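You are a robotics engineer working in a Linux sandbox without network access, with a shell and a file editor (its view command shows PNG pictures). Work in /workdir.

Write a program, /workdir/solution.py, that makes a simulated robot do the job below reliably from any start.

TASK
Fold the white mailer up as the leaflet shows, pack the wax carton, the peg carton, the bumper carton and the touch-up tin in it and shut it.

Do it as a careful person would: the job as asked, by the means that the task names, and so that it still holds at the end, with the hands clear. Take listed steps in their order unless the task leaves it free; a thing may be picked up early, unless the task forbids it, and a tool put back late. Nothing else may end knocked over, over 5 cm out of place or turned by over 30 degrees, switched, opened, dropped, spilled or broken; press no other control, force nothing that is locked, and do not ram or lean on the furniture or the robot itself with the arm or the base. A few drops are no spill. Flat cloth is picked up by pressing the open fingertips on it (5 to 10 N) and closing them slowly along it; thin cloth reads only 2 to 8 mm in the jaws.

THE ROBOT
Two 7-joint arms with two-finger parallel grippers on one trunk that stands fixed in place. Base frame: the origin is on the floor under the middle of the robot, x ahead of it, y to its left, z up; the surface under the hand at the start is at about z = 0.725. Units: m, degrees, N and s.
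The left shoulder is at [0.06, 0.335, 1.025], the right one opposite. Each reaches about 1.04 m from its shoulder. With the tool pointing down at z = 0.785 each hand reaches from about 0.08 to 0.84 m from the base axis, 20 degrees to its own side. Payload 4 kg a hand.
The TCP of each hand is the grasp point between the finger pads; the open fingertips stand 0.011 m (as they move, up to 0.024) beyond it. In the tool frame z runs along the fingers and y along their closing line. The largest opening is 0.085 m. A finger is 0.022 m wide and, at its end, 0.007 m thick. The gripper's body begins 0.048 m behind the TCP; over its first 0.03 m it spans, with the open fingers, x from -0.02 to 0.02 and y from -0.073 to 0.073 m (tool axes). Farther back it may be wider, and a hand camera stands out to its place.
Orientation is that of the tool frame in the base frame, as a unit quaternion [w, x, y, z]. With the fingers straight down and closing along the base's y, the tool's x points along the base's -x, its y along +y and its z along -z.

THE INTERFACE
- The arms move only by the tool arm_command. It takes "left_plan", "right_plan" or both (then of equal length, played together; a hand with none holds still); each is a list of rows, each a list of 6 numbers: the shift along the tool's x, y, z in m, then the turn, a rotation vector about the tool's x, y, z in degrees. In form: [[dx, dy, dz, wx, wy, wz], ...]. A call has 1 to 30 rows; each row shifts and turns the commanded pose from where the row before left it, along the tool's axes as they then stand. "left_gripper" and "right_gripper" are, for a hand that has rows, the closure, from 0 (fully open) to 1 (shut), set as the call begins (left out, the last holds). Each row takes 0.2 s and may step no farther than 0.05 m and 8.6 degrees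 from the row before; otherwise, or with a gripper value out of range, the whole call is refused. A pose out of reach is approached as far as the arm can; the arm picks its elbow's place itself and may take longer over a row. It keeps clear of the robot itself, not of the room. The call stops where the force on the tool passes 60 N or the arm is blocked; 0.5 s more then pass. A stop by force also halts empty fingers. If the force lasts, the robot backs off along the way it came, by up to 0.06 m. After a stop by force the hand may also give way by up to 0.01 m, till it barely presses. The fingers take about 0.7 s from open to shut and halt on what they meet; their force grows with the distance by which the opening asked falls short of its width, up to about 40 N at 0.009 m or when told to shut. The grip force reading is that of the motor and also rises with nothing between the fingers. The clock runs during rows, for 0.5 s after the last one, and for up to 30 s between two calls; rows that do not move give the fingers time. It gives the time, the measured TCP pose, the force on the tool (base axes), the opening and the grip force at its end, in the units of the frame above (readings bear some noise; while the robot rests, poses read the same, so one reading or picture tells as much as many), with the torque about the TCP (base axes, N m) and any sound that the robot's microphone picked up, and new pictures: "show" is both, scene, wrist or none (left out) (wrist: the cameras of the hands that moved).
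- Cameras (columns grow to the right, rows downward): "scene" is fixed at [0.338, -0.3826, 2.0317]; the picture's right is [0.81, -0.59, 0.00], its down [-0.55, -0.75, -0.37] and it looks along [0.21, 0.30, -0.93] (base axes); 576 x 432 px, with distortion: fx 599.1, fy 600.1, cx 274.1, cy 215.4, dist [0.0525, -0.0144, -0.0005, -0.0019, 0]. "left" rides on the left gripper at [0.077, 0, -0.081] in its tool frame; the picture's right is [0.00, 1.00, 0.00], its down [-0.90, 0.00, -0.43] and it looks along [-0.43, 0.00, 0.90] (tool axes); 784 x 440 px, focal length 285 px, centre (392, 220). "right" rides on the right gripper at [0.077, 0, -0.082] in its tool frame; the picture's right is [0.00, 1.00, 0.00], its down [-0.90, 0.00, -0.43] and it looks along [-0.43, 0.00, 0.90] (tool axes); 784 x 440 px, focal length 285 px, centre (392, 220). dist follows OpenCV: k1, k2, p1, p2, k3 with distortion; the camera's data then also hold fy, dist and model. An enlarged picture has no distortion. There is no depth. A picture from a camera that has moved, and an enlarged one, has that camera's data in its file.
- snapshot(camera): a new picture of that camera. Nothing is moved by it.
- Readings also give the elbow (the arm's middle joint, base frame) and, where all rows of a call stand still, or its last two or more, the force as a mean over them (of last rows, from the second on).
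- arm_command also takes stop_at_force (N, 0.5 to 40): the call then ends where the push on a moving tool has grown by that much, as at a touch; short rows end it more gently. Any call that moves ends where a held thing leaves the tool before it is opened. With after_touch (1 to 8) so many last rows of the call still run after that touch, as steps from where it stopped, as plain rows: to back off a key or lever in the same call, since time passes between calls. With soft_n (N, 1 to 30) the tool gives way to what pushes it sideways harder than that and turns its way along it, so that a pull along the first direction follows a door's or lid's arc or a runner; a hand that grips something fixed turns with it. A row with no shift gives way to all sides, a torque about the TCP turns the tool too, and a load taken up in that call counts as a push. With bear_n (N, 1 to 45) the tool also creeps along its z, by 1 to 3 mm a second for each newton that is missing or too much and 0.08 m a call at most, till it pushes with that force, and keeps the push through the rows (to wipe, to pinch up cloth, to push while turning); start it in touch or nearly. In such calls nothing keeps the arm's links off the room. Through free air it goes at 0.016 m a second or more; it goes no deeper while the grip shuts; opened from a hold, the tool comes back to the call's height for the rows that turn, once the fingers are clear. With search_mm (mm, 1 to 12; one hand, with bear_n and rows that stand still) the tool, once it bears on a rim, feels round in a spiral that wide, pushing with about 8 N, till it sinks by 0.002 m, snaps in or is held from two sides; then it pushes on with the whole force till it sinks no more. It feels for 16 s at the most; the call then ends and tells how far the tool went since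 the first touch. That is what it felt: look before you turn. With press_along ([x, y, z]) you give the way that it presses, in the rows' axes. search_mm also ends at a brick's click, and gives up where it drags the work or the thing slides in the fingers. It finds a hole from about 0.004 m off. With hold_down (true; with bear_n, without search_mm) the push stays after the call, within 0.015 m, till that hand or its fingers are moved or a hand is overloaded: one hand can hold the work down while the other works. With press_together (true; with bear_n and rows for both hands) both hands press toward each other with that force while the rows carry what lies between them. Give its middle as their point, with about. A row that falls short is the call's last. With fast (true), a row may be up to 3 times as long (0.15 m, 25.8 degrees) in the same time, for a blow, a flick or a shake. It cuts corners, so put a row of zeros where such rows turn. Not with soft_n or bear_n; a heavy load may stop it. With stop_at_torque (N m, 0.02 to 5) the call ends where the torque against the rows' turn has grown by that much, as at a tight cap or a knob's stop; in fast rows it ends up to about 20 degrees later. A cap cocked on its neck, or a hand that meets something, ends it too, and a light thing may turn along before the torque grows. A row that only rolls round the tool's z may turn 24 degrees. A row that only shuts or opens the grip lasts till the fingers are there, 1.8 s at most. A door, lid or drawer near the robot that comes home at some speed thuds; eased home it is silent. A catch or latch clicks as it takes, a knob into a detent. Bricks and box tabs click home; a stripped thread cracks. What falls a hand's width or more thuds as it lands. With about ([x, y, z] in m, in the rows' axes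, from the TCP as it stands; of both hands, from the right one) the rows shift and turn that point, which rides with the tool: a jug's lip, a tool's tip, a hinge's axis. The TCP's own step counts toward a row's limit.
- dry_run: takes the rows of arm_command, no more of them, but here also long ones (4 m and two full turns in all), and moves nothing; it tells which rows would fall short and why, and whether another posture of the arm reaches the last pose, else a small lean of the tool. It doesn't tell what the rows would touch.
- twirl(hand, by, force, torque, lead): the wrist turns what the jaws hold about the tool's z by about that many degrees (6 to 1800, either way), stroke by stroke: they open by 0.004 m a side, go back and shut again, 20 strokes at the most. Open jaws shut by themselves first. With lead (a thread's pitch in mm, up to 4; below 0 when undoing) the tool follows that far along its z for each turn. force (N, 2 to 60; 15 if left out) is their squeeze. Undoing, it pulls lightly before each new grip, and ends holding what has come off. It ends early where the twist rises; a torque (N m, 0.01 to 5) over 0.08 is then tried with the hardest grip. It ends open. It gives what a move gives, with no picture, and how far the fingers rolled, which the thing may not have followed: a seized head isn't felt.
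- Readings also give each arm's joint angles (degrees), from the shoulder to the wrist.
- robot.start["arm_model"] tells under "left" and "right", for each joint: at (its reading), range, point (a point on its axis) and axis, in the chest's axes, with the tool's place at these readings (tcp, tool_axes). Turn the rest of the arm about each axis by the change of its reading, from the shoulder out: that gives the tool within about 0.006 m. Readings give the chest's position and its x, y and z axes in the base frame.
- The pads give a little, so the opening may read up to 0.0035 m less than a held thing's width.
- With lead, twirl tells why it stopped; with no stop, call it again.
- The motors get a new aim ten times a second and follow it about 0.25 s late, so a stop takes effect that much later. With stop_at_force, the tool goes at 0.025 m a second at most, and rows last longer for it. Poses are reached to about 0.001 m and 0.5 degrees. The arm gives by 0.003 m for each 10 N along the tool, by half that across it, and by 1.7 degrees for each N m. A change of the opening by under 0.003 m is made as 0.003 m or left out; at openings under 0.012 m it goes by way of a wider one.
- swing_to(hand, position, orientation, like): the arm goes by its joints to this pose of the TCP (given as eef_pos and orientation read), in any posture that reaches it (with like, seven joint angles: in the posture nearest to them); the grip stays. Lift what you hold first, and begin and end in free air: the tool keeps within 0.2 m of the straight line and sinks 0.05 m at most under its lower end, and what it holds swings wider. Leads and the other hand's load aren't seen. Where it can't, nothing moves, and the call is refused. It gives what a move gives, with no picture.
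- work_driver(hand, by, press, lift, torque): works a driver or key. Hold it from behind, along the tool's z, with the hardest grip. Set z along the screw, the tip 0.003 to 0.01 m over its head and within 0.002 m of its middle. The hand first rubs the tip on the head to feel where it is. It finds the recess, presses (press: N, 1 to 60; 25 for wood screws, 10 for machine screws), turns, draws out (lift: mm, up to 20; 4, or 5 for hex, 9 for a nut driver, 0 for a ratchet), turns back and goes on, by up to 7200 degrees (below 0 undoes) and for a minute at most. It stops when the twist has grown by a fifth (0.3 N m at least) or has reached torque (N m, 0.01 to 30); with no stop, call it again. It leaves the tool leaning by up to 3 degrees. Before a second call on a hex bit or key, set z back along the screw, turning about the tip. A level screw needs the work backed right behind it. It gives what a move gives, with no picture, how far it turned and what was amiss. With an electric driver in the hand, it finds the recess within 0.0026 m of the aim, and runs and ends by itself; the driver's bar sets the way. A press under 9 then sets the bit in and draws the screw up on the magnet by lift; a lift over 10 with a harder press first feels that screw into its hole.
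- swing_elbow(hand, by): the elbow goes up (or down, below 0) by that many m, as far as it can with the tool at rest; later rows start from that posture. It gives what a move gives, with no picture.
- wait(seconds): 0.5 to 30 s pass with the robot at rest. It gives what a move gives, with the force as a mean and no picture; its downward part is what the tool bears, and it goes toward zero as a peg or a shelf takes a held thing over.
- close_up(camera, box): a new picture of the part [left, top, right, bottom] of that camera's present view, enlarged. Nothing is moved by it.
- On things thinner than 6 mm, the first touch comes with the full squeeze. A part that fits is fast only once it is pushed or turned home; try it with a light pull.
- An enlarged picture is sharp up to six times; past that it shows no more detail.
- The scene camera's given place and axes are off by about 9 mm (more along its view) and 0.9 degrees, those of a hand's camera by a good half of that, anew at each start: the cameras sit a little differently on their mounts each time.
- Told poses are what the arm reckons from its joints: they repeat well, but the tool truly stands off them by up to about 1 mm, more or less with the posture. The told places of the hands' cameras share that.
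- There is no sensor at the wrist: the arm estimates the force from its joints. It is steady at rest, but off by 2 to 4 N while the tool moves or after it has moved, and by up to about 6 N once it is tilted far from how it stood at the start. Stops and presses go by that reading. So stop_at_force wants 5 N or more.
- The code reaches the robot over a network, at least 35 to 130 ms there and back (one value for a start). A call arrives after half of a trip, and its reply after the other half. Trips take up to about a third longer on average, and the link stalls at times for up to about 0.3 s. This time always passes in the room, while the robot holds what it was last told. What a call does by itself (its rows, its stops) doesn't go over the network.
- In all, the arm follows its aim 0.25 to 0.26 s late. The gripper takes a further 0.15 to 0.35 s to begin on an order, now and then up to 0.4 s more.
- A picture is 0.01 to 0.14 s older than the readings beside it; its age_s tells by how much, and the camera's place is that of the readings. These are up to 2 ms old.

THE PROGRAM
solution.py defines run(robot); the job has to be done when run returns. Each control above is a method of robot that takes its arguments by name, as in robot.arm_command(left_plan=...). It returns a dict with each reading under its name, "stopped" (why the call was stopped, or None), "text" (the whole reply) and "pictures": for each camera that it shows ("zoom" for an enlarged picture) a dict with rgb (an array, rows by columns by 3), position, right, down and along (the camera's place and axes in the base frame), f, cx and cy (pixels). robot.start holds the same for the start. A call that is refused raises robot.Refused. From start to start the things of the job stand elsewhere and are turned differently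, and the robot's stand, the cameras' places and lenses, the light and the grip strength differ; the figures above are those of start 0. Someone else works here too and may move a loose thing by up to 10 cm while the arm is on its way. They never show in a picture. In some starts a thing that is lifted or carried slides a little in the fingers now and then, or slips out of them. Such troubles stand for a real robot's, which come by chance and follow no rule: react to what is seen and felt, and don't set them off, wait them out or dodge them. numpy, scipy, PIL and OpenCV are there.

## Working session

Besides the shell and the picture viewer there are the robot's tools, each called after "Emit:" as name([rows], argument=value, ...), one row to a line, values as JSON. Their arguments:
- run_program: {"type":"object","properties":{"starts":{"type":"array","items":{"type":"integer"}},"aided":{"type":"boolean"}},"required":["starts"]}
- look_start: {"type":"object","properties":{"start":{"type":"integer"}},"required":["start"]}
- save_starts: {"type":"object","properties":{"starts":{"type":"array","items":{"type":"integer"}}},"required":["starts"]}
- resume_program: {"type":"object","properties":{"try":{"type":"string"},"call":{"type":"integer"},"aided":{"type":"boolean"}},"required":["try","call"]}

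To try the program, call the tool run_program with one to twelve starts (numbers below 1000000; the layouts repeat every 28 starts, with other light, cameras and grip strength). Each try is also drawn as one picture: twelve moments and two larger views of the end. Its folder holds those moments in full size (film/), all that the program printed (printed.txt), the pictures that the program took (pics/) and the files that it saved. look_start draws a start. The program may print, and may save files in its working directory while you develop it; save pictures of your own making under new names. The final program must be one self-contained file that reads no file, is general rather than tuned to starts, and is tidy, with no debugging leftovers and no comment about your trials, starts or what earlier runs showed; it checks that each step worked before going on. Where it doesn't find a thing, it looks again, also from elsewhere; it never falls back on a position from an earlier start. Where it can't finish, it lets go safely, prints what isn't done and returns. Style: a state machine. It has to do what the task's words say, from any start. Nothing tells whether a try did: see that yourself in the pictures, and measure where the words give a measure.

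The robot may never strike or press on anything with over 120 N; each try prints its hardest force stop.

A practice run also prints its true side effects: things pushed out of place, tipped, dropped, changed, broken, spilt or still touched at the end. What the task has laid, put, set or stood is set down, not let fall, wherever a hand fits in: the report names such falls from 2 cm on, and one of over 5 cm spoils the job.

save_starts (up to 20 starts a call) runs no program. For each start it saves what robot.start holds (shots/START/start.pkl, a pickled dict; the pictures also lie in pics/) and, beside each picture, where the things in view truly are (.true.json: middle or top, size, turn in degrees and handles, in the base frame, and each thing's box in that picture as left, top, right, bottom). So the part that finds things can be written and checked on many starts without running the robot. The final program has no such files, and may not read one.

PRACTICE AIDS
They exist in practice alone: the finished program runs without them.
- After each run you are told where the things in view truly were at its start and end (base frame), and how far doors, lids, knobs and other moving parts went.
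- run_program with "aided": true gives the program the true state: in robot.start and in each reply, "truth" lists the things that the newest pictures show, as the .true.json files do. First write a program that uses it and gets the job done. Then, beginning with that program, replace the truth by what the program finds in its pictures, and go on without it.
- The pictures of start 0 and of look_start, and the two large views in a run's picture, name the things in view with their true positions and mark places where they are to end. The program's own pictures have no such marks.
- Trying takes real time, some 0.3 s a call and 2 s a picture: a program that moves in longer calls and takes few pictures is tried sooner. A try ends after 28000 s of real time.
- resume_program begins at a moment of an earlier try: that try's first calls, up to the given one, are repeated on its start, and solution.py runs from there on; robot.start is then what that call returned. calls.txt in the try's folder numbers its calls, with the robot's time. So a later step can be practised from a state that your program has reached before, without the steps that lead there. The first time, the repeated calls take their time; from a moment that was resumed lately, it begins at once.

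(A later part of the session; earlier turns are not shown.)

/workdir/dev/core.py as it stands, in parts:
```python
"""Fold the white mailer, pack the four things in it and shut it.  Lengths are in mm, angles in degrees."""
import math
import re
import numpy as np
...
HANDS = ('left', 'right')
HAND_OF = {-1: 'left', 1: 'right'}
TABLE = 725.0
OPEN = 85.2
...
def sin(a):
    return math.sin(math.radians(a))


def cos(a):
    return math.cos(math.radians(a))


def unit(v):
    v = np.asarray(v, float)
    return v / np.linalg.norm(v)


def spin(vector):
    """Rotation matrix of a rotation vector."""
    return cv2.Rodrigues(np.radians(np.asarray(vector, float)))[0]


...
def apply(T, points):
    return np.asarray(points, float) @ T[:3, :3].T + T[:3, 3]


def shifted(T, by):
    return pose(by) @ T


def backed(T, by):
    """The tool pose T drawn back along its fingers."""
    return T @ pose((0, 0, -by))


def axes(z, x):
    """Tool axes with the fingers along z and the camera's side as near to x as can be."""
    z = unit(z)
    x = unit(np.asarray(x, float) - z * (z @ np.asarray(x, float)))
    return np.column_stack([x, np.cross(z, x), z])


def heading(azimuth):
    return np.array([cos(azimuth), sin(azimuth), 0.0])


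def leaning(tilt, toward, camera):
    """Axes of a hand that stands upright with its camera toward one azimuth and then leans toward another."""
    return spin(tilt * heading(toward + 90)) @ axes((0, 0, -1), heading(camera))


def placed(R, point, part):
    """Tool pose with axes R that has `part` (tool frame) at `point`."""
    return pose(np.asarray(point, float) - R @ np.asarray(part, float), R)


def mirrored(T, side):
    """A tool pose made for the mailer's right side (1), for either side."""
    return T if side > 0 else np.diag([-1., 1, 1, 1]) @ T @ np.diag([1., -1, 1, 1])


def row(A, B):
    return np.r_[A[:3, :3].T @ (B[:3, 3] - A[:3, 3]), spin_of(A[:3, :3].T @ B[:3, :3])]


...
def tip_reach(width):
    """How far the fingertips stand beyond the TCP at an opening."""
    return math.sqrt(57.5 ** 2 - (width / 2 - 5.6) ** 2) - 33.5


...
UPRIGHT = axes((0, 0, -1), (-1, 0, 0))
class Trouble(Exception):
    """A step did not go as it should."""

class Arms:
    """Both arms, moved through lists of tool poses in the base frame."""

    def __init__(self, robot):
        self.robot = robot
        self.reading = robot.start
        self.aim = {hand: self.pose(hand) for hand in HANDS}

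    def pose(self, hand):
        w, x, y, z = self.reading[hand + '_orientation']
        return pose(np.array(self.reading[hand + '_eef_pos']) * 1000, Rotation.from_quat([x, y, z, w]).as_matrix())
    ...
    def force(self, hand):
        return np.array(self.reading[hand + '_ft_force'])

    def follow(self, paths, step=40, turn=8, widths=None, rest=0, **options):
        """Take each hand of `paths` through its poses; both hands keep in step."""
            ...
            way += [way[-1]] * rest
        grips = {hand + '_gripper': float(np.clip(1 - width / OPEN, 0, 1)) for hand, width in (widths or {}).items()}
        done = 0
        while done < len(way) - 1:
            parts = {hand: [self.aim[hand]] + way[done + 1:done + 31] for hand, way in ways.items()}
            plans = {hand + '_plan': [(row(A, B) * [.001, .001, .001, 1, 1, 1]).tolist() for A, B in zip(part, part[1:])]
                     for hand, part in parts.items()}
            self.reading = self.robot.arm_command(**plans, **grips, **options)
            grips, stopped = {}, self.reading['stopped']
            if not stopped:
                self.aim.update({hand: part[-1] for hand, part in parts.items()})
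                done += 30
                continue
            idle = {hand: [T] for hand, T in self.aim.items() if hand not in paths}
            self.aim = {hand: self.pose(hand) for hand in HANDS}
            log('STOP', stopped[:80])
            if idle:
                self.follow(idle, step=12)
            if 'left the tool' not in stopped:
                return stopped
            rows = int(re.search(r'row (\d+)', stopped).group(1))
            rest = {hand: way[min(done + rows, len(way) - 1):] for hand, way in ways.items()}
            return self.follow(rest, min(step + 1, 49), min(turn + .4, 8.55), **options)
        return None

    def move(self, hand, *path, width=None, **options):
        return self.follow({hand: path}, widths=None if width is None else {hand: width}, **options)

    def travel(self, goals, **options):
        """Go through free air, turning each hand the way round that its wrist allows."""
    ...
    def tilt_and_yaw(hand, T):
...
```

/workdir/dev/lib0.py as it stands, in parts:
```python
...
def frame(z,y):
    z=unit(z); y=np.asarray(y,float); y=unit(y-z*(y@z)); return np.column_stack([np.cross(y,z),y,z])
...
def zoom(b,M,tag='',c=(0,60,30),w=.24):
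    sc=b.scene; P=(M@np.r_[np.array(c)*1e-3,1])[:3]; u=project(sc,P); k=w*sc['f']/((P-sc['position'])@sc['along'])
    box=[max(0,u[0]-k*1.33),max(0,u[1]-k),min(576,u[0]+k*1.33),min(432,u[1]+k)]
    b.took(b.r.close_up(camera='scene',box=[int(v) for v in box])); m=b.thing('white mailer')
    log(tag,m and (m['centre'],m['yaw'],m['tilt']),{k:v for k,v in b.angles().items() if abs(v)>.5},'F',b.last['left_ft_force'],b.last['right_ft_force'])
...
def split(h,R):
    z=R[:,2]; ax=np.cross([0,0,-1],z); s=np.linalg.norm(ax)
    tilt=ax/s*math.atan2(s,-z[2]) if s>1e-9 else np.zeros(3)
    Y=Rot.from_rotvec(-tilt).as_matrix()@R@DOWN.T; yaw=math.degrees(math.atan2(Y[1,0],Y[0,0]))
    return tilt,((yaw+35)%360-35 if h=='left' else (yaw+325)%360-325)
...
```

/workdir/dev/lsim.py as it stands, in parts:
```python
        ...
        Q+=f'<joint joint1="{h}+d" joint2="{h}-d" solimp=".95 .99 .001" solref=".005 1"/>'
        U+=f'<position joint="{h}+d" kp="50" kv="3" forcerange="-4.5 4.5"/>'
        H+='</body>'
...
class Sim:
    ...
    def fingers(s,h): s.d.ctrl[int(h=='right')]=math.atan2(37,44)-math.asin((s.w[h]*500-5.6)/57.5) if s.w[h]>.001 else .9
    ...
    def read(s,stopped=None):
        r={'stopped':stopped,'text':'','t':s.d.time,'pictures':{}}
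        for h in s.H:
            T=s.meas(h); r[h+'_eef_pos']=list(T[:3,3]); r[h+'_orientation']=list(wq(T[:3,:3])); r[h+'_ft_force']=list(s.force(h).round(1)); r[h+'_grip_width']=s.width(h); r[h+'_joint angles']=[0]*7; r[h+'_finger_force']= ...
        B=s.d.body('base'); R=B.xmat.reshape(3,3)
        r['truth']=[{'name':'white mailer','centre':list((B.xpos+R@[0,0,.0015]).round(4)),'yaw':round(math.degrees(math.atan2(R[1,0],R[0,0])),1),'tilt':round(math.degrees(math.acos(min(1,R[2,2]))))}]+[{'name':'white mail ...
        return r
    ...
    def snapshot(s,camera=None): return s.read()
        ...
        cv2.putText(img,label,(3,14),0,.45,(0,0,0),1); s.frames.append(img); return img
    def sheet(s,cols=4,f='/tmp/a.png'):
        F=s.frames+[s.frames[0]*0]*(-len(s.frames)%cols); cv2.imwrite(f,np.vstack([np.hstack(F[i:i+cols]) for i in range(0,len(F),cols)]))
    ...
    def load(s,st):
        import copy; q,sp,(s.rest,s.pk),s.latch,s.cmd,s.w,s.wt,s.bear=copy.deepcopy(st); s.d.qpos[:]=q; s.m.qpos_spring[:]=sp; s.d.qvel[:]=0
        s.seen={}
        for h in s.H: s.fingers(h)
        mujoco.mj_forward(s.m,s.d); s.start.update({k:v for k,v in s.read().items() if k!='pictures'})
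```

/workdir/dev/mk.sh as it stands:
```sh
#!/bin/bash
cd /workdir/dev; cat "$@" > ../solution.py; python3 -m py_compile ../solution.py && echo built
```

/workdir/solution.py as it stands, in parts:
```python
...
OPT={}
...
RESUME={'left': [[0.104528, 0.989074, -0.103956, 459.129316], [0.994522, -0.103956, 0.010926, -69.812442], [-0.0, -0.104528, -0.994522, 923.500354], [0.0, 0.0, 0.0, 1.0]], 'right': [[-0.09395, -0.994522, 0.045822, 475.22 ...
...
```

View /tmp/b.png

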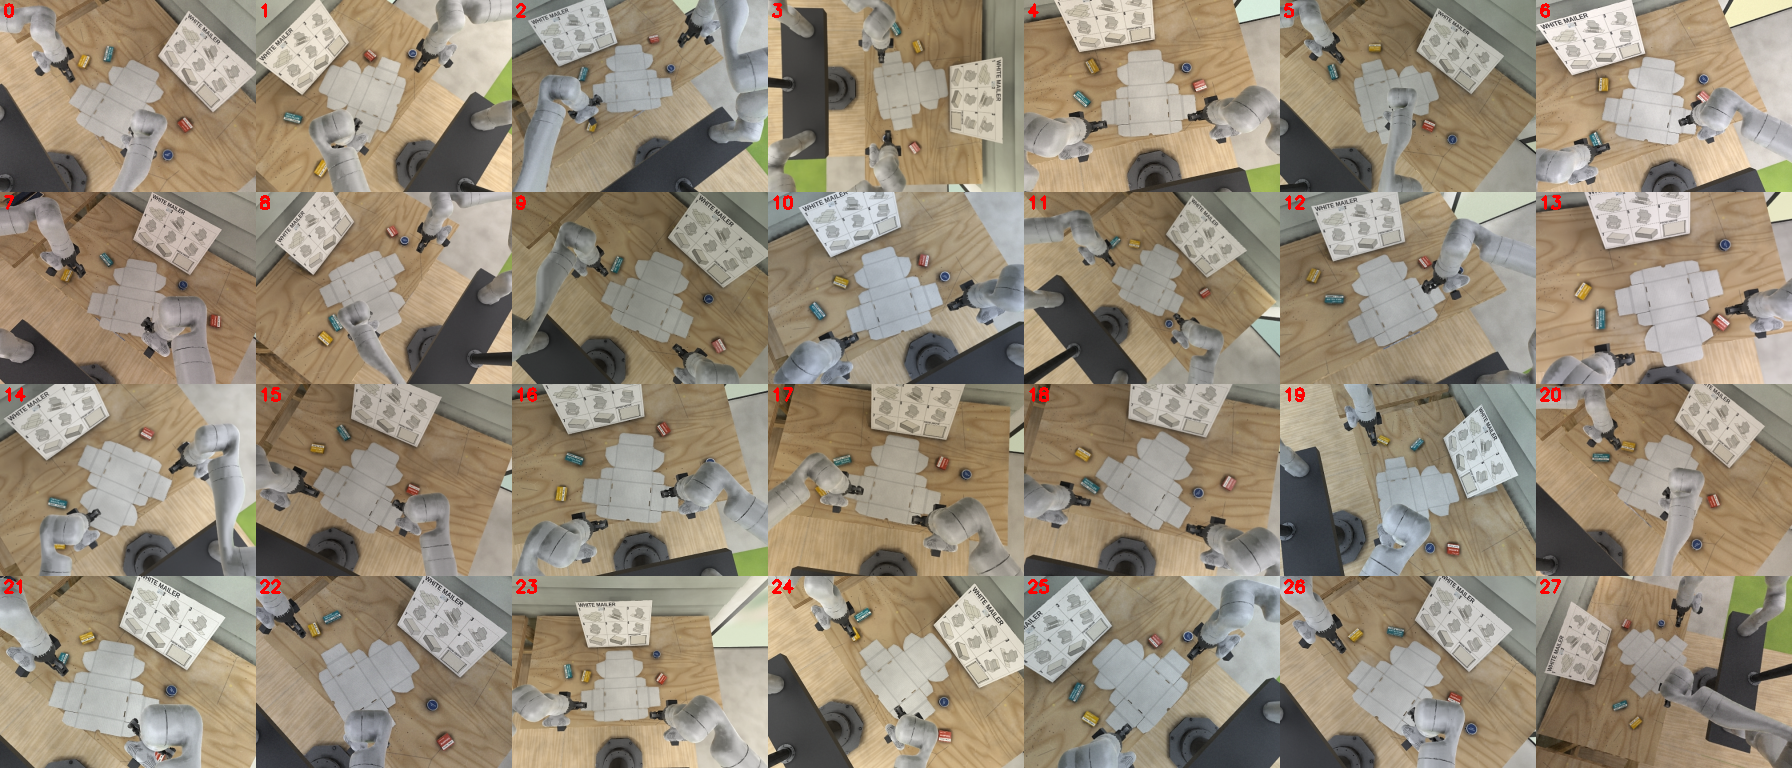

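Emit:
save_starts(starts=[1008,1009,1010,1011,1012,1013,1014,1015,1016,1017,1018,1019,1020,1021,1022,1023,1024,1025,1026,1027])

```text
shots/1008: start.pkl, pics/000_scene.true.json, pics/000_right.true.json, pics/000_left.true.json
shots/1009: start.pkl, pics/000_scene.true.json, pics/000_right.true.json, pics/000_left.true.json
shots/1010: start.pkl, pics/000_scene.true.json, pics/000_right.true.json, pics/000_left.true.json
shots/1011: start.pkl, pics/000_scene.true.json, pics/000_right.true.json, pics/000_left.true.json
shots/1012: start.pkl, pics/000_scene.true.json, pics/000_right.true.json, pics/000_left.true.json
shots/1013: start.pkl, pics/000_scene.true.json, pics/000_right.true.json, pics/000_left.true.json
shots/1014: start.pkl, pics/000_scene.true.json, pics/000_right.true.json, pics/000_left.true.json
shots/1015: start.pkl, pics/000_scene.true.json, pics/000_right.true.json, pics/000_left.true.json
shots/1016: start.pkl, pics/000_scene.true.json, pics/000_right.true.json, pics/000_left.true.json
shots/1017: start.pkl, pics/000_scene.true.json, pics/000_right.true.json, pics/000_left.true.json
shots/1018: start.pkl, pics/000_scene.true.json, pics/000_right.true.json, pics/000_left.true.json
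shots/1019: start.pkl, pics/000_scene.true.json, pics/000_right.true.json, pics/000_left.true.json
shots/1020: start.pkl, pics/000_scene.true.json, pics/000_right.true.json, pics/000_left.true.json
shots/1021: start.pkl, pics/000_scene.true.json, pics/000_right.true.json, pics/000_left.true.json
shots/1022: start.pkl, pics/000_scene.true.json, pics/000_right.true.json, pics/000_left.true.json
shots/1023: start.pkl, pics/000_scene.true.json, pics/000_right.true.json, pics/000_left.true.json
shots/1024: start.pkl, pics/000_scene.true.json, pics/000_right.true.json, pics/000_left.true.json
shots/1025: start.pkl, pics/000_scene.true.json, pics/000_right.true.json, pics/000_left.true.json
shots/1026: start.pkl, pics/000_scene.true.json, pics/000_right.true.json, pics/000_left.true.json
shots/1027: start.pkl, pics/000_scene.true.json, pics/000_right.true.json, pics/000_left.true.json
```

```bash
cd /workdir/dev; python3 - <<'E'
import cv2,numpy as np,glob,json
S=list(range(1008,1022))
I=[cv2.resize(cv2.imread(glob.glob(f'/workdir/shots/{s}/pics/*scene.png')[0]),(224,168),interpolation=cv2.INTER_AREA) for s in S]
cv2.imwrite('/tmp/b.png',np.vstack([np.hstack(I[i:i+7]) for i in range(0,14,7)]))
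for s in (0,8,12):
  for k in (s,s+1008):
    d=json.load(open(f'/workdir/shots/{k}/pics/000_scene.true.json')); d=d if isinstance(d,list) else d.get('things',[])
    print(k,[(t['centre'][:2],t['yaw']) for t in d if 'foot_top_z' in t], json.load(open(f'/workdir/shots/{k}/pics/000_scene.json'))['position'])
Z=sorted(glob.glob('/workdir/runs/033_start15/pics/*zoom.png')); print(len(Z), cv2.imread(Z[0]).shape)
Y=sorted(glob.glob('/workdir/runs/036_start15/pics/*zoom.png'))
cv2.imwrite('/tmp/a.png',np.hstack([cv2.imread(Z[-1]),cv2.imread(Z[2]),cv2.imread(Y[-19])]))
print(json.load(open(Z[-1].replace('.png','.json'))))
E
```

```text
0 [([0.545, -0.03], -66.0), ([0.72, 0.282], -137.0), ([0.582, 0.321], 34.0), ([0.795, -0.277], 89.0), ([0.627, -0.339], -21.0)] [0.338, -0.3826, 2.0317]
1008 [([0.545, -0.03], -66.0), ([0.72, 0.282], -137.0), ([0.582, 0.321], 34.0), ([0.795, -0.277], 89.0), ([0.627, -0.339], -21.0)] [0.4912, -0.0167, 1.7662]
8 [([0.689, -0.015], 62.0), ([0.659, 0.276], -22.0), ([0.65, 0.373], 176.0), ([0.72, -0.368], 156.0), ([0.622, -0.356], -162.0)] [0.3388, 0.2857, 2.0814]
1016 [([0.689, -0.015], 62.0), ([0.659, 0.276], -22.0), ([0.65, 0.373], 176.0), ([0.72, -0.368], 156.0), ([0.622, -0.356], -162.0)] [0.4707, 0.1018, 1.7812]
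12 [([0.548, -0.125], -88.0), ([0.735, 0.147], 64.0), ([0.906, 0.203], -41.0), ([0.733, -0.375], -171.0), ([0.607, -0.515], 168.0)] [0.2226, 0.0315, 1.8619]
1020 [([0.548, -0.125], -88.0), ([0.735, 0.147], 64.0), ([0.906, 0.203], -41.0), ([0.733, -0.375], -171.0), ([0.607, -0.515], 168.0)] [0.3546, 0.9821, 1.5237]
44 (435, 576, 3)
{'position': [0.4844, -0.2141, 1.7671], 'right': [0.4485, -0.8938, 0.0], 'down': [-0.8746, -0.4389, -0.2061], 'along': [0.1842, 0.0924, -0.9785], 'f': 1422.6, 'cx': 363.7, 'cy': 24.0, 'age_s': 0.09}
```

View /tmp/b.png

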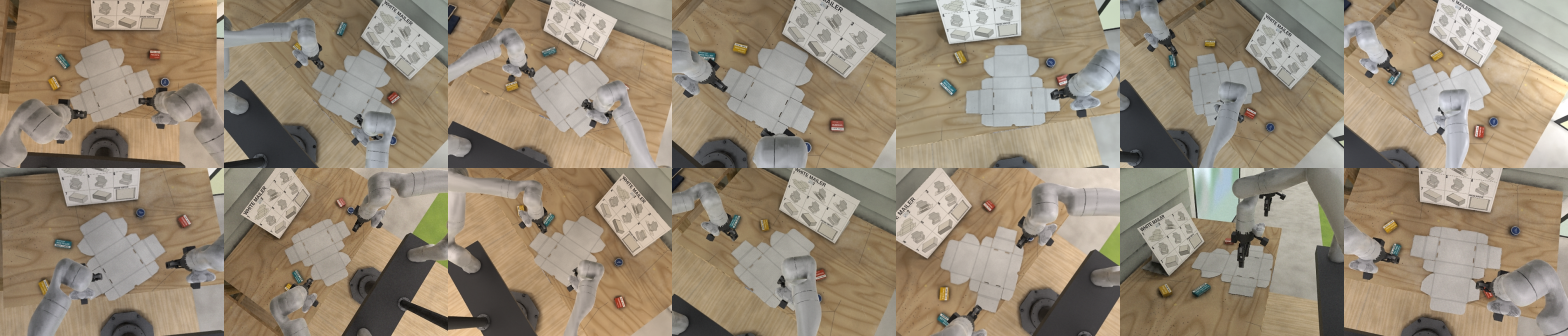

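View /tmp/a.png

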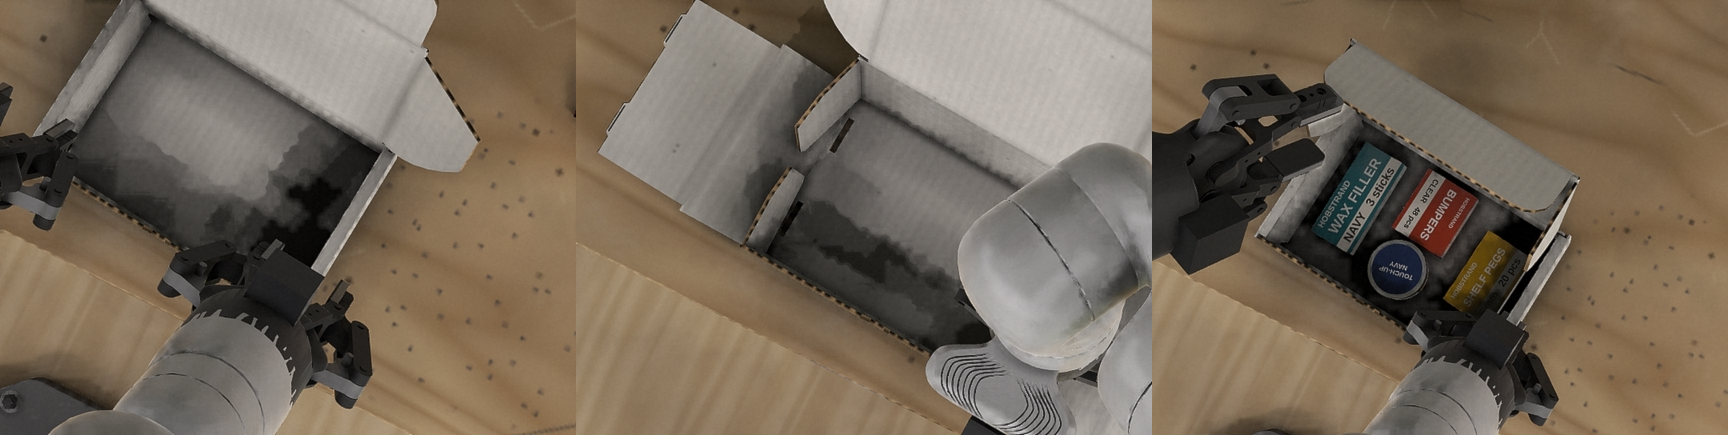

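```bash
cd /workdir/dev; cat x3.py; for r in 026 031; do echo == $r; sed -n '/^def run/,$p' ../runs/${r}_start15/solution.py; done; python3 - <<'E'
import pickle,glob
for f in sorted(glob.glob('/workdir/shots/*/start.pkl'))[::6]:
    st=pickle.load(open(f,'rb')); p=st['pictures']['left']; print(f,{k:v for k,v in p.items() if k in('f','cx','cy','fy','dist','model')},p['rgb'].shape, st['left_eef_pos'],st['right_eef_pos'])
E
```

```text
def run(robot):
    SIM.put(FW=89, BW=88, L=-22, RLW=19, LFE=80, RFE=80, LBE=80, RBE=80, ROW=40, LOW=40)
    arms = Arms(robot); M = true_frame(robot.snapshot(camera='scene'))
    rep = lambda t: peek(arms, M, t)
    H = holder(M, -1, (50, -5), 12)
    arms.travel({'left': shifted(H, (0, 0, 130))}, widths={'left': 0}); hold(arms, 'left', H)
    bend_side(arms, M, 1, rep)
    seat_side(arms, M, 1, rep)
== 026
def run(robot):
    if OPT: SIM.put(FW=90, BW=88, L=-17, RLW=23, LFE=-41, RFE=-41, LBE=-41, RBE=-41)
    arms = Arms(robot); M = true_frame(robot.snapshot(camera='scene'))
    for side in (1, -1):
        rep = lambda t: peek(arms, M, t, c=(side * 110, 10, 50), w=130)
        hand = HAND_OF[-side]; H = holder(M, -side, (215, 0), 25)
        arms.travel({hand: shifted(H, (0, 0, 110))}, widths={hand: 0}); hold(arms, hand, H, 16)
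        fold_ears(arms, M, side, rep)
        let_go(arms, hand, H, 110)
    M = true_frame(rep('M')); keep('ears')
    side = -1
    hand = HAND_OF[-side]; H = holder(M, -side, (60, -5), 20)
    arms.travel({hand: shifted(H, (0, 0, 110))}); hold(arms, hand, H)
    raise_side(arms, M, side, rep)
    roll_side(arms, M, side, rep)
    let_go(arms, hand, H)
== 031
def run(robot):
    arms = Arms(robot); M = true_frame(robot.snapshot(camera='scene'))
    rep = lambda t: peek(arms, M, t, c=(side * 60, 10, 50), w=150)
    for side in (1, -1):
        hand = HAND_OF[-side]; H = holder(M, -side, (20, -5), 12)
        arms.travel({hand: shifted(H, (0, 0, 130)), HAND_OF[side]: side_edge(M, side).above(135)}, widths={hand: 0}); hold(arms, hand, H)
        raise_side(arms, M, side, rep)
        arms.move(HAND_OF[side], shifted(arms.aim[HAND_OF[side]], (0, 0, 90)))
        let_go(arms, hand, H, 130)
    M = true_frame(rep('M')); keep('raised')
    for end in (-1, 1):
        grip_ear(arms, M, 1, end, 8, rep); leave_wall(arms, 'right', rep)
    M = true_frame(rep('M'))
    H = holder(M, 1, (50, -5), 12)
    arms.travel({'right': shifted(H, (0, 0, 130))}, widths={'right': 0}); hold(arms, 'right', H); rep('held')
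    roll_side(arms, M, -1, rep)
    let_go(arms, 'right', H, 130)
    side = 1; M = true_frame(rep('M'))
    roll_side(arms, M, 1, rep)
    leave_wall(arms, 'right', rep); leave_wall(arms, 'left', rep)
/workdir/shots/0/start.pkl {'f': 284.8, 'cx': 392.0, 'cy': 220.0} (440, 784, 3) [0.4324, 0.1562, 1.0529] [0.5173, -0.254, 0.9706]
/workdir/shots/1011/start.pkl {'f': 284.8, 'cx': 392.0, 'cy': 220.0} (440, 784, 3) [0.5275, 0.1303, 0.9828] [0.4963, -0.2214, 1.0333]
/workdir/shots/1017/start.pkl {'f': 284.8, 'cx': 392.0, 'cy': 220.0} (440, 784, 3) [0.4959, 0.2232, 1.0342] [0.5222, -0.1505, 0.9579]
/workdir/shots/1023/start.pkl {'f': 284.8, 'cx': 392.0, 'cy': 220.0} (440, 784, 3) [0.5173, 0.1644, 1.0397] [0.5547, -0.266, 0.9685]
/workdir/shots/12/start.pkl {'f': 284.8, 'cx': 392.0, 'cy': 220.0} (440, 784, 3) [0.4595, 0.5827, 1.0402] [0.4762, -0.262, 1.0481]
/workdir/shots/18/start.pkl {'f': 284.8, 'cx': 392.0, 'cy': 220.0} (440, 784, 3) [0.4893, 0.2353, 0.997] [0.4828, -0.2496, 1.0558]
/workdir/shots/23/start.pkl {'f': 284.8, 'cx': 392.0, 'cy': 220.0} (440, 784, 3) [0.5213, 0.1536, 0.9764] [0.4759, -0.2621, 1.056]
/workdir/shots/4/start.pkl {'f': 284.8, 'cx': 392.0, 'cy': 220.0} (440, 784, 3) [0.5157, 0.1713, 1.0365] [0.478, -0.2582, 1.0107]
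```

```bash
cd /workdir/dev; mkdir -p old; cp core.py dbg.py f1.py f2.py p1.py old/; mv e?.py t?.py x?.py f1_old.py old/
python3 - <<'E'
s=open('core.py').read()
s=s.replace("""        self.aim = {hand: self.pose(hand) for hand in HANDS}

    def pose""","""        self.aim = {hand: self.pose(hand) for hand in HANDS}
        self.heard = ''

    def pose""")
s=s.replace("""            grips, stopped = {}, self.reading['stopped']
""","""            grips, stopped = {}, self.reading['stopped']
            self.heard += self.reading.get('heard') or ''
""")
s=s.replace("""            if 'left the tool' not in stopped:
                return stopped
""","""            if 'left the tool' not in stopped:
                raise Trouble(stopped)
""")
s=s.replace("""            return self.follow(rest, min(step + 1, 49), min(turn + .4, 8.55), **options)
        return None
""","""            self.follow(rest, min(step + 1, 49), min(turn + .4, 8.55), **options)
            return
""").replace("        return self.follow({hand: path}","        self.follow({hand: path}")
open('core.py','w').write(s)
E
cat > f1.py <<'E'


# ---------------------------------------------------------------- fingers on card

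UP = np.array([0, 0, 1.])
SHOULDER = {'left': (60, 335), 'right': (60, -335)}


def pressing(R, width, point, normal, finger=0):
    """Pose with axes R whose fingertips (or the one on side `finger` of the tool's y) rest on a face at `point`."""
    n = R.T @ normal
    middle, half = (finger * (width / 2 + 3.4), 3.4) if finger else (0, width / 2 + 6.8)
    return placed(R, point + normal * (11 * abs(n[0]) + half * abs(n[1])), (0, middle, tip_reach(width)))


def tip_at(R, point, width=0):
    return placed(R, point, (0, 0, tip_reach(width)))


def raised(T, by):
    return shifted(T, (0, 0, by))


class Edge:
    """A free edge of the flat blank, with poses in its frame: x inward, z up."""

    def __init__(self, M, point, inward, width=32):
        self.frame, self.width = M @ pose((*point, 0), spin((0, 0, inward))), width

    def corners(self, a, b, tilt=0):
        """The leading corners of the two fingertips at (inward, up) a and b."""
        du, dz = b[0] - a[0], b[1] - a[1]
        y = unit((du, -math.sqrt((self.width + 6.8) ** 2 - du ** 2 - dz ** 2), dz))
        z = np.array([sin(tilt), 0, -cos(tilt)])
        z = unit(z - y * (y @ z))
        middle = ((a[0] + b[0]) / 2, 0, (a[1] + b[1]) / 2)
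        return self.frame @ placed(np.column_stack([np.cross(y, z), y, z]), middle, (11, 0, tip_reach(self.width)))

    def above(self, height=120):
        return self.corners((-9, height), (-9, height))

    def rocked(self, inward, tilt):
        return self.corners(*[(inward, .5 + 22 * sin(tilt))] * 2, tilt)

    def ramp(self, length, angle, tilt, bite):
        """The sides of the fingers carry the edge of a panel that is raised by `angle`."""
        reach = length - bite
        tip = (length - reach * cos(angle) - 1.5 * sin(angle) + 8 * sin(tilt),
               2.5 + reach * sin(angle) - 1.5 * cos(angle) - 8 * cos(tilt))
        return self.corners(tip, tip, tilt)

    def face(self, hinge, angle, radius, tilt):
        """The fingertips on the outside of a panel that turns about the hinge (inward, up)."""
        normal = np.array([-sin(angle), 0, -cos(angle)])
        point = (hinge[0], 0, hinge[1]) + radius * np.array([-cos(angle), 0, sin(angle)]) + 1.5 * normal
        return self.frame @ pressing(leaning(tilt, 180, 0), self.width, point, normal)


def take_edge(arms, hand, edge, bite):
    """One fingertip lifts the edge by friction, the other slips under it, and the hand rocks in."""
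    at = edge.corners
    arms.move(hand, at((-7, 4), (-11, 5)), rest=1)
    arms.move(hand, at((-7, -1.5), (-11, 1)), rest=1); rep('table')
    arms.move(hand, at((bite, -1.5), (bite - 4, 1)), step=4, turn=6, rest=1); rep('bite')
    arms.move(hand, at((bite, 5.5), (bite - 4, .5)), at((bite, 5.5), (bite, 0)), at((bite - 3, 5.5), (bite, 0)),
              at((bite - 2, 2.5), (bite, 2.5), 7), edge.rocked(bite + 1, 14), edge.rocked(bite + 3, 22), step=3, turn=4); rep('edge')


def hold(arms, hand, T, depth=22):
    """Press down on the card at T; the arm's give makes the force."""
    arms.move(hand, raised(T, 3), rest=1)
    back = unit(SHOULDER[hand] - T[:2, 3]) * (0 if OPT else .4)
    arms.move(hand, T, shifted(T, np.r_[back, -1] * depth), step=6, rest=1); rep('held')


def let_go(arms, hand, T, height=150):
    arms.move(hand, T, raised(T, 10), raised(T, height), step=25)


def holder(M, side, point, tilt):
    """Shut fingers on the card at `point`, leaning toward their own side, the camera looking across."""
    return M @ mirrored(pressing(leaning(tilt, 0, 180), 0, np.array([*point, 3.]), UP), side)


def leave_wall(arms, hand, back=110):
    T = arms.pose(hand)
    arms.move(hand, T, step=8)
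    arms.move(hand, T, width=42, rest=3)
    arms.move(hand, backed(T, back), step=25); rep('left')


# ---------------------------------------------------------------- front and back walls, ears

SHORT_RAMP = ((20, 28, 6), (25, 32, 6), (30, 35, 5), (40, 35, 5), (55, 35, 4))


def lid_frame(wall, lid=0):
    """Where the flat lid's points are once the back wall and the lid's own crease are folded."""
    hinge = lambda y, angle: pose((0, y, 1.5), spin((angle, 0, 0))) @ pose((0, -y, -1.5))
    return hinge(66.4, wall) @ hinge(134.3, lid)


def wing_grip(wall, lid, wing, push=0):
    """The right hand's grip on the lid's right wing at these three folds, pushed toward the lid's hinge."""
    return (lid_frame(wall, lid) @ pose((97, 216 - push, 1.5), spin((0, -wing, 0)))
            @ pose((62, 2, 0), axes((-cos(10), -sin(10), 0), (0, 1, 0))))


def lift_wing(arms, M):
    """Bend the lid's right wing off the table, as a handle for the back wall."""
    edge, length = Edge(M, (156.6, 215), 180, 26), 59.6
    H = holder(M, -1, (55, 190), 30)
    arms.travel({'left': raised(H, 150), 'right': edge.above()}, widths={'left': 0, 'right': edge.width})
    hold(arms, 'left', H, 26)
    take_edge(arms, 'right', edge, 5)
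    arms.move('right', *[edge.ramp(length, *k) for k in SHORT_RAMP], step=4, turn=4)
    arms.move('right', *[edge.face((length, 1.5), angle, radius, 30) for angle, radius in
                         ((60, 46), (70, 46), (80, 46), (92, 46), (92, 46), (70, 46), (45, 50), (45, 100))]); rep('wing')
    arms.move('right', raised(arms.aim['right'], 70))
    let_go(arms, 'left', H, 110)


def raise_back(arms, M, wing):
    """Swing the back wall well past upright by the lid's wing, so that it springs back to upright."""
    H = M @ pressing(leaning(25, -100, -90), 0, np.array([-50, -38, 3.]), UP)
    at = lambda *k: M @ wing_grip(*k)
    arms.travel({'left': raised(H, 60), 'right': backed(at(0, 0, wing), 70)}, widths={'left': 0, 'right': 50})
    hold(arms, 'left', H)
    arms.move('right', at(0, 0, wing), step=15)
    arms.move('right', at(0, 0, wing), width=0, rest=3); rep('shut')
    keys = np.array([(0, 0, wing, 0), (10, 0, 52, 0), (60, -4, 28, 0), (80, -10, 18, 4), (100, -20, 10, 8),
                     (120, -32, 5, 10), (140, -48, 5, 12), (163, -67, 5, 17)])
    crank = lambda t: at(t, *[np.interp(t, keys[:, 0], keys[:, i]) for i in (1, 2, 3)])
    arms.move('right', *map(crank, range(5, 81, 5)), step=20); rep('80')
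    for t in (100, 120, 140, 163):
        arms.move('right', *map(crank, (t - 12, t - 8, t - 4, t)), step=20, rest=1); rep(f'{t}')
    arms.move('right', *[at(*k) for k in np.linspace((160, -65, 5, 8), (100, -35, 10, 0), 10)], rest=1); rep('100')
    arms.move('right', *[at(*k) for k in np.linspace((100, -35, 10, 0), (98, 0, 10, 0), 6)], rest=1); rep('straight')
    arms.move('right', at(92, -10, 15), at(88, -18, 20))
    arms.move('right', at(88, -18, 20), width=60, rest=3)
    arms.move('right', backed(at(88, -18, 20), 70))
    arms.move('right', shifted(arms.aim['right'], M[:3, :3] @ (20, -150, 110)))
    let_go(arms, 'left', H, 110)


def raise_front(arms, M):
    edge, length = Edge(M, (-45, -135), 90), 68.4
    H = M @ pressing(spin((6, 0, 0)) @ leaning(22, 0, -90), 0, np.array([65, 22, 3.]), UP)
    arms.travel({'right': raised(H, 110), 'left': edge.above()}, widths={'left': edge.width, 'right': 0})
    hold(arms, 'right', H)
    take_edge(arms, 'left', edge, 8)
    arms.move('left', *[edge.ramp(length, *k) for k in SHORT_RAMP], step=4, turn=4)
    arc = lambda angle: edge.face((length, 1.5), angle, 55, np.interp(angle, [60, 120], [35, 20]))
    arms.move('left', *map(arc, range(60, 176, 5)), rest=5); rep('peak')
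    arms.move('left', *map(arc, range(160, 69, -10)), edge.face((length, 1.5), 55, 60, 30))
    arms.move('left', shifted(arms.aim['left'], M[:3, :3] @ (0, -30, 120)))
    let_go(arms, 'right', H, 110)


def ear_pose(M, side, end, angle):
    """The shut fingers low on the outside of an ear (end: -1 front, 1 back) that is folded by `angle`."""
    if angle < 0:
        point, normal = np.array([89 + 63 * cos(angle), end * (68.5 - 63 * sin(angle)), 13]), np.array([0., end, 0])
    else:
        normal = np.array([sin(angle), end * cos(angle), 0])
        point = np.array([105 + 47 * cos(angle), end * (67 - 47 * sin(angle)), 13]) + 1.5 * normal
    forward = np.interp(angle, [10, 60], [0, 16]) if end > 0 else 0
    R = spin((forward, 0, 0)) @ leaning(np.interp(angle, [0, 40, 90, 150], [52, 50, 32, 5]), 0, -90)
    return M @ mirrored(pressing(R, 0, point, normal), side)


def fold_ears(arms, M, side, ends):
    hand, other = HAND_OF[side], HAND_OF[-side]
    H = holder(M, -side, (215, 0), 25)
    arms.travel({other: raised(H, 130), hand: shifted(ear_pose(M, side, -1, 0), M[:3, :3] @ (side * 90, 30, 130))},
                widths={hand: 0, other: 0})
    hold(arms, other, H, 16)
    for end in ends:
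        at = lambda angle: ear_pose(M, side, end, angle)
        start = shifted(at(-50), M[:3, :3] @ (0, end * 16, 0))
        arms.travel({hand: shifted(start, M[:3, :3] @ (side * 70, 0, 30))})
        arms.move(hand, start, step=25)
        arms.move(hand, *map(at, range(-50, 161, 10)), step=15, rest=1); rep('peak')
        arms.move(hand, *map(at, range(150, 59, -15)), shifted(at(60), M[:3, :3] @ (side * 90, -end * 20, 40)))
    arms.move(hand, raised(arms.aim[hand], 90))
    let_go(arms, other, H, 130)


# ---------------------------------------------------------------- side walls

SIDE = 142.3
ROLL = [(90, 45, 24, 72), (100, 46, 18, 72), (110, 46, 13, 68), (120, 47, 9, 60), (130, 48, 5, 50),
        (140, 51, 2, 43), (150, 55, 0, 37), (160, 57, -3, 29), (170, 57, -4, 19), (180, 57, -3, 9.3)]


def roll_pose(wall, roll, radius, tilt, width):
    """One fingertip on the inner wall, rolled over the outer wall's top; the other outside the outer wall."""
    way = lambda a: np.array([cos(a), 0, sin(a)])
    normal = way(wall + roll - 90)
    point = (108.3, 8, 1.5) + 68 * way(wall) + 6.7 * way(wall + roll / 2) + radius * way(wall + roll) + 1.5 * normal
    R = leaning(tilt, 0, -90)
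    return pressing(R, width, point, normal, -1 if R[0, 1] > 0 else 1)


def side_edge(M, side):
    return Edge(M, (side * 250.6, 0), 90 + 90 * side)


def lift_side(arms, M, side):
    """Bend a side up to the ears and let it spring back half way."""
    hand, other, edge = HAND_OF[side], HAND_OF[-side], side_edge(M, side)
    H = holder(M, -side, (20, -5), 12)
    arms.travel({other: raised(H, 130), hand: edge.above(135)}, widths={other: 0, hand: edge.width})
    hold(arms, other, H)
    take_edge(arms, hand, edge, 5)
    arms.move(hand, *[edge.ramp(SIDE, *k) for k in
                      ((10, 20, 6), (14, 28, 5), (20, 35, 5), (30, 40, 5), (40, 45, 5), (50, 50, 6))], step=8, turn=5)
    face = lambda angle, radius=112: edge.face((SIDE, 1.5), angle, radius, 50)
    arms.move(hand, *map(face, (60, 70, 80, 92)), step=12, rest=1); rep('90')
    arms.move(hand, face(75), face(55), face(35, 135), face(33, 170), raised(face(33, 170), 90))
    let_go(arms, other, H, 130)


def draw_upright(arms, M, end, lean):
    """The right hand grips a right ear and swings it about the crease of its wall, which leans outward by `lean`."""
    T = M @ tip_at(leaning(0, 0, -90), (106, end * 32, 45))
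    hinge = M @ pose((0, end * 66.5, 1.5))
    swung = lambda angle, down: raised(hinge @ pose(R=spin((end * angle, 0, 0))) @ np.linalg.inv(hinge) @ T, -down)
    arms.travel({'right': raised(T, 90)}, widths={'right': 42})
    arms.move('right', T, step=25, rest=1)
    arms.move('right', T, width=0, rest=3); rep('ear')
    arms.move('right', swung(lean / 2, 2), swung(lean + 4, 5), turn=4, rest=1); rep('swung')
    arms.move('right', swung(lean + 1, 3), rest=1)


def bend_side(arms, M, side):
    """Stand a half-raised side against the ears, crease its top and begin to roll it in."""
    hand, edge = HAND_OF[side], side_edge(M, side)
    face = lambda angle, radius, tilt=50: edge.face((SIDE, 1.5), angle, radius, tilt)
    arms.move(hand, face(30, 175), face(32, 118), face(45, 112), face(60, 112), face(70, 118), face(80, 122), face(90, 124),
              step=15, rest=1); rep('90')
    top = lambda angle: edge.face((SIDE + 1, 69.5), angle, 56, np.interp(angle, [90, 200], [50, 25]))
    arms.move(hand, *map(top, range(100, 201, 10)), step=12, rest=1); rep('200')
    arms.move(hand, *map(top, range(180, 119, -20)), face(70, 120, 45), face(45, 150, 40))
    at = lambda *k: M @ mirrored(roll_pose(*k), side)
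    arms.travel({hand: shifted(at(45, 55, 45, 28, 72), M[:3, :3] @ (side * 35, 0, 10))}, widths={hand: 72})
    arms.move(hand, *[at(*k, 45, 28, 72) for k in ((50, 58), (65, 62), (80, 66), (90, 72))], step=10, rest=1); rep('72')
    arms.move(hand, at(90, *ROLL[0]), at(90, *ROLL[1]), step=6, turn=5, rest=1)
    for k in ROLL[2:4]:
        arms.move(hand, at(90, *k), width=k[3], rest=1)
    rep('120')


def beside(M, side):
    return raised(side_edge(M, side).face((SIDE, 1.5), 30, 175, 50), 90)


def palm_pose(M, side, height):
    """The fingers astride a side wall, the palm over its top."""
    return M @ mirrored(tip_at(leaning(25, -90, -90), (105, 10, height), 10), side)


def seat_side(arms, M, side):
    """Roll the inner wall down and press the wall's top till the tabs click into their slots."""
    hand = HAND_OF[side]
    for k in ROLL[4:]:
        arms.move(hand, M @ mirrored(roll_pose(90, *k), side), width=k[3], rest=2); rep(f'{k[0]}')
    arms.move(hand, palm_pose(M, side, 20), turn=6, rest=1); rep('leant')
    for height in (12, 4, -4, -12):
        arms.move(hand, palm_pose(M, side, height), step=4, rest=1); rep(f'palm {height}')


def grip_wall(arms, M, side, press=6):
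    """Hold the box by a finished side wall."""
    hand = HAND_OF[side]
    T = M @ mirrored(tip_at(leaning(25, -90, -90), (105, -22, 42), 10), side)
    arms.travel({hand: backed(T, 80)}, widths={hand: 42})
    arms.move(hand, T, step=25, rest=1)
    arms.move(hand, T, width=0, rest=3)
    arms.move(hand, raised(T, -press), step=6, rest=1); rep('wall')


def roll_left(arms, M, back_lean):
    H = holder(M, 1, (50, -5), 12)
    arms.travel({'right': raised(H, 130), 'left': beside(M, -1)}, widths={'right': 0, 'left': 32})
    hold(arms, 'right', H)
    bend_side(arms, M, -1)
    let_go(arms, 'right', H, 130)
    draw_upright(arms, M, 1, back_lean)
    seat_side(arms, M, -1)
    leave_wall(arms, 'right')
    leave_wall(arms, 'left')


def roll_right(arms, M):
    arms.travel({'right': beside(M, 1)}, widths={'right': 32})
    grip_wall(arms, M, -1, 14)
    bend_side(arms, M, 1)
    seat_side(arms, M, 1)
    leave_wall(arms, 'right')
    leave_wall(arms, 'left')
E
cat > f2.py <<'E'


# ---------------------------------------------------------------- the lid

def tuck_grip(side, lid, tuck, press=0):
    """A hand's grip on the tuck flap of the formed box, the camera toward its own side."""
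    flap = lid_frame(90, lid) @ pose((42, 264 - press, 1.5), spin((tuck, 0, 0)))
    return mirrored(flap @ tip_at(axes((-sin(18), -cos(18), 0), (1, 0, 0)), (0, 20, 0)), side)


def take_tuck(arms, M, side, lid):
    """Hold the box by its other side, pinch the tuck flap and stand the lid upright."""
    hand = HAND_OF[side]
    at = lambda *k: M @ tuck_grip(side, *k)
    T = at(lid, -lid * .6)
    grip_wall(arms, M, -side)
    arms.travel({hand: backed(T, 85)}, widths={hand: 60})
    arms.move(hand, T, step=25, rest=1)
    arms.move(hand, T, width=0, rest=3); rep('pinched')
    arms.move(hand, at(lid / 2, -lid * .3), at(0, 0), step=15, rest=1)


def wing_pose(M, side, angle):
    """The shut fingers on the outside of a wing of the upright lid."""
    lid = lid_frame(90, 0)
    normal = lid[:3, :3] @ (sin(angle), 0, -cos(angle))
    point = apply(lid, (97 + 46 * cos(angle), 215, 1.5 + 46 * sin(angle))) + 1.5 * normal
    R = spin((0, 0, np.interp(angle, [70, 160], [0, -28]))) @ leaning(50, 0, -90)
    return M @ mirrored(pressing(R, 0, point, normal), side)


def fold_wing(arms, M, side, lid, peak):
    hand, other = HAND_OF[side], HAND_OF[-side]
    take_tuck(arms, M, -side, lid)
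    arms.move(other, M @ tuck_grip(-side, 0, 0, 8), step=8, rest=1); rep('upright')
    leave_wall(arms, hand)
    at = lambda angle: wing_pose(M, side, angle)
    outside = shifted(at(-20), M[:3, :3] @ (side * 50, 0, 25))
    arms.travel({hand: shifted(outside, M[:3, :3] @ (side * 30, -120, 30))}, widths={hand: 0})
    arms.move(hand, outside, *map(at, range(-20, 91, 10)), step=20, rest=1); rep('90')
    arms.move(hand, *map(at, np.linspace(100, peak, 9)), step=15, rest=2); rep('peak')
    arms.move(hand, *map(at, range(165, 74, -15)), shifted(at(75), M[:3, :3] @ (side * 70, -40, 80)))
    T = M @ tuck_grip(-side, -12, 4)
    arms.move(other, M @ tuck_grip(-side, 0, 0), T, step=12)
    arms.move(other, T, width=60, rest=3)
    arms.move(other, backed(T, 85), step=25)


def bend_tuck(arms, M, lid):
    at = lambda *k: M @ tuck_grip(-1, *k)
    take_tuck(arms, M, -1, lid)
    arms.move('left', *[at(*k) for k in np.linspace((0, 0), (-45, 116), 16)], rest=2); rep('tuck')
    arms.move('left', *[at(*k) for k in np.linspace((-45, 116), (-12, 60), 8)], rest=1)
    arms.move('left', at(-12, 60), width=45, rest=3)
    arms.move('left', backed(at(-12, 60), 70))
    leave_wall(arms, 'right')


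def lid_pose(lid, tuck, near, far):
    """One fingertip on the lid `near` its fold with the tuck flap, the other `far` down the flap; also their opening."""
    F = lid_frame(90, lid)
    a = apply(F, (0, 264 - near, 0))
    b = apply(F, (0, 264 + far * cos(tuck) + 1.5 * sin(tuck), 1.5 + far * sin(tuck) - 1.5 * cos(tuck)))
    width = np.linalg.norm(a - b)
    return tip_at(axes(np.cross(a - b, (1, 0, 0)), (-1, 0, 0)), (a + b) / 2, width), width


def hook_pose(lid, near, width, tilt=0):
    """The open hand with its far fingertip on the lid, `near` the fold with the tuck flap."""
    R = leaning(tilt, -90, 180)
    return placed(R, apply(lid_frame(90, lid), (0, 264 - near, 0)), (0, np.sign(R[1, 1]) * width / 2, tip_reach(width)))


def shut_lid(arms, M, lid):
    """Draw the lid down, bend the tuck flap in behind the front wall and press the lid home."""
    H = M @ placed(leaning(26, 0, 0), (109.8, -30, 71), (-4, 0, tip_reach(0)))
    arms.travel({'right': shifted(H, M[:3, :3] @ (50, 0, 70))}, widths={'right': 0})
    arms.move('right', raised(H, 25))
    hold(arms, 'right', H, 14)
    hook = lambda angle: M @ hook_pose(angle, 20, 84)
    behind = min(lid, -5) - 10
    arms.travel({'left': raised(hook(behind), 120)}, widths={'left': 84})
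    arms.move('left', hook(behind), step=25); rep('behind')
    arms.move('left', *map(hook, np.linspace(behind, 45, 14)), step=15, rest=1); rep('45')
    for k in ((47, 60, 24, 50), (48, 78, 28, 46), (50, 97, 30, 42), (54, 116, 32, 36), (63, 116, 32, 32), (71, 110, 32, 28)):
        T, width = lid_pose(*k)
        arms.move('left', M @ T, width=width, rest=1); rep(f'{k[:2]}')
    last = lambda angle: M @ hook_pose(angle, 32, 60, -6)
    arms.move('left', last(72), width=60, rest=1); rep('upright')
    arms.move('left', *map(last, (80, 86, 90)), step=8, rest=1); rep('down')
    arms.move('left', raised(last(90), -14), step=5, rest=2); rep('pressed')
    let_go(arms, 'left', last(90), 120)
    let_go(arms, 'right', H, 100)
E
cat > p1.py <<'E'


# ---------------------------------------------------------------- moving the blank and the four things

WORK = pose((520, 0, TABLE), spin((0, 0, -90)))


def yaw_of(T):
    return math.degrees(math.atan2(T[1, 0], T[0, 0]))


def offset(A, B):
    """How far apart two frames are, in mm and in degrees."""
    return np.linalg.norm(row(A, B).reshape(2, 3), axis=1)


def blank_way(M):
    """The frames that the flat blank goes through to the work place, turning about its middle."""
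    turn = yaw_of(np.linalg.inv(M) @ WORK)
    start, goal = apply(M, (0, 90, 0)), apply(WORK, (0, 90, 0))
    count = math.ceil(max(abs(turn) / 5, np.linalg.norm(goal - start) / 12, 1))
    middle = lambda share: start + (goal - start) * share - (abs(turn) / 7 * sin(180 * share), 0, 0)
    return [placed(spin((0, 0, turn * share)) @ M[:3, :3], middle(share), (0, 90, 0)) for share in np.linspace(0, 1, count + 1)], turn


def slide_blank(arms, M):
    """Press the open fingertips on the blank's base and slide it to the work place."""
    way, turn = blank_way(M)
    side = -1 if M[1, 3] > 0 else 1
    hand = HAND_OF[side]
    first = -side * max(0, side * turn - 15)
    grip = np.linalg.inv(M) @ tip_at(spin((0, 0, first)) @ UPRIGHT, apply(M, (0, 15, 3)), 60)
    arms.travel({hand: raised(M @ grip, 60), HAND_OF[-side]: pose((420, side * 330, 1020), UPRIGHT)}, widths={hand: 60})
    arms.move(hand, raised(M @ grip, 3), rest=1)
    arms.move(hand, raised(M @ grip, -9), step=5, rest=1); rep('on')
    arms.move(hand, *[raised(F @ grip, -9) for F in way], rest=1); rep('there')
    arms.move(hand, raised(WORK @ grip, 2), step=2)
    arms.move(hand, raised(WORK @ grip, 100))


class Item:
    """A thing to pack: its size, the side it lies on, where it is set down in the box and how far it is then slid."""

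    def __init__(self, name, size, place, slide=0):
        self.name, self.size, self.place, self.slide = name, size, place, slide
        self.round = size[0] == size[1]
        self.radius = size[0] / 2 if self.round else math.hypot(*size[:2]) / 2
        self.frame = None

    @property
    def side(self):
        return -1 if self.frame[1, 3] > 0 else 1


def the_items():
    return [Item('wax carton', (90, 40, 17), (-30, 4), -38), Item('peg carton', (70, 45, 20), (28, 4), 37.5),
            Item('bumper carton', (60, 50, 18), (-2.5, 29)), Item('touch-up tin', (50, 50, 25), (-2.5, -29))]


def reaches(hand, T):
    return np.linalg.norm(apply(T, (0, 0, -310)) - (*SHOULDER[hand], 1025)) < 722


def item_grip(width, turn, pitch, roll):
    """A grip in the item's frame (on the table, x along it), leaning about the closing line and across it."""
    R = spin((0, 0, turn)) @ spin((roll, 0, 0)) @ spin((0, pitch, 0)) @ axes((0, 0, -1), (1, 0, 0))
    return tip_at(R, (0, 0, 3.5 + 11 * abs(sin(pitch)) + (width / 2 + 6.8) * abs(sin(roll))), width)


def choose_grip(item):
    """The grip that the arm reaches with the least lean, as (width, turn, pitch, roll)."""
    hand = HAND_OF[item.side]
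    turns = [(item.size[1], turn) for turn in (range(0, 360, 15) if item.round else (0, 180))]
    if not item.round and item.size[0] < 65:
        turns += [(item.size[0], 90), (item.size[0], 270)]

    def cost(grip):
        T = item.frame @ item_grip(*grip)
        yaw = abs(Arms.tilt_and_yaw(hand, T)[3])
        return (abs(grip[2]) + 4 * abs(grip[3]) + 2 * (grip[0] - item.size[1]) + yaw / 60 + 5 * (yaw > 290)
                + 1000 * (not reaches(hand, raised(T, 80))))

    return min(((*turn, pitch, roll) for turn in turns for pitch in (8, 18, 28, 38, -18, -28, -38) for roll in (0, 5, -5, 9, -9)), key=cost)


def easy(item):
    """Whether the item can go into the box with the grip that it is taken with."""
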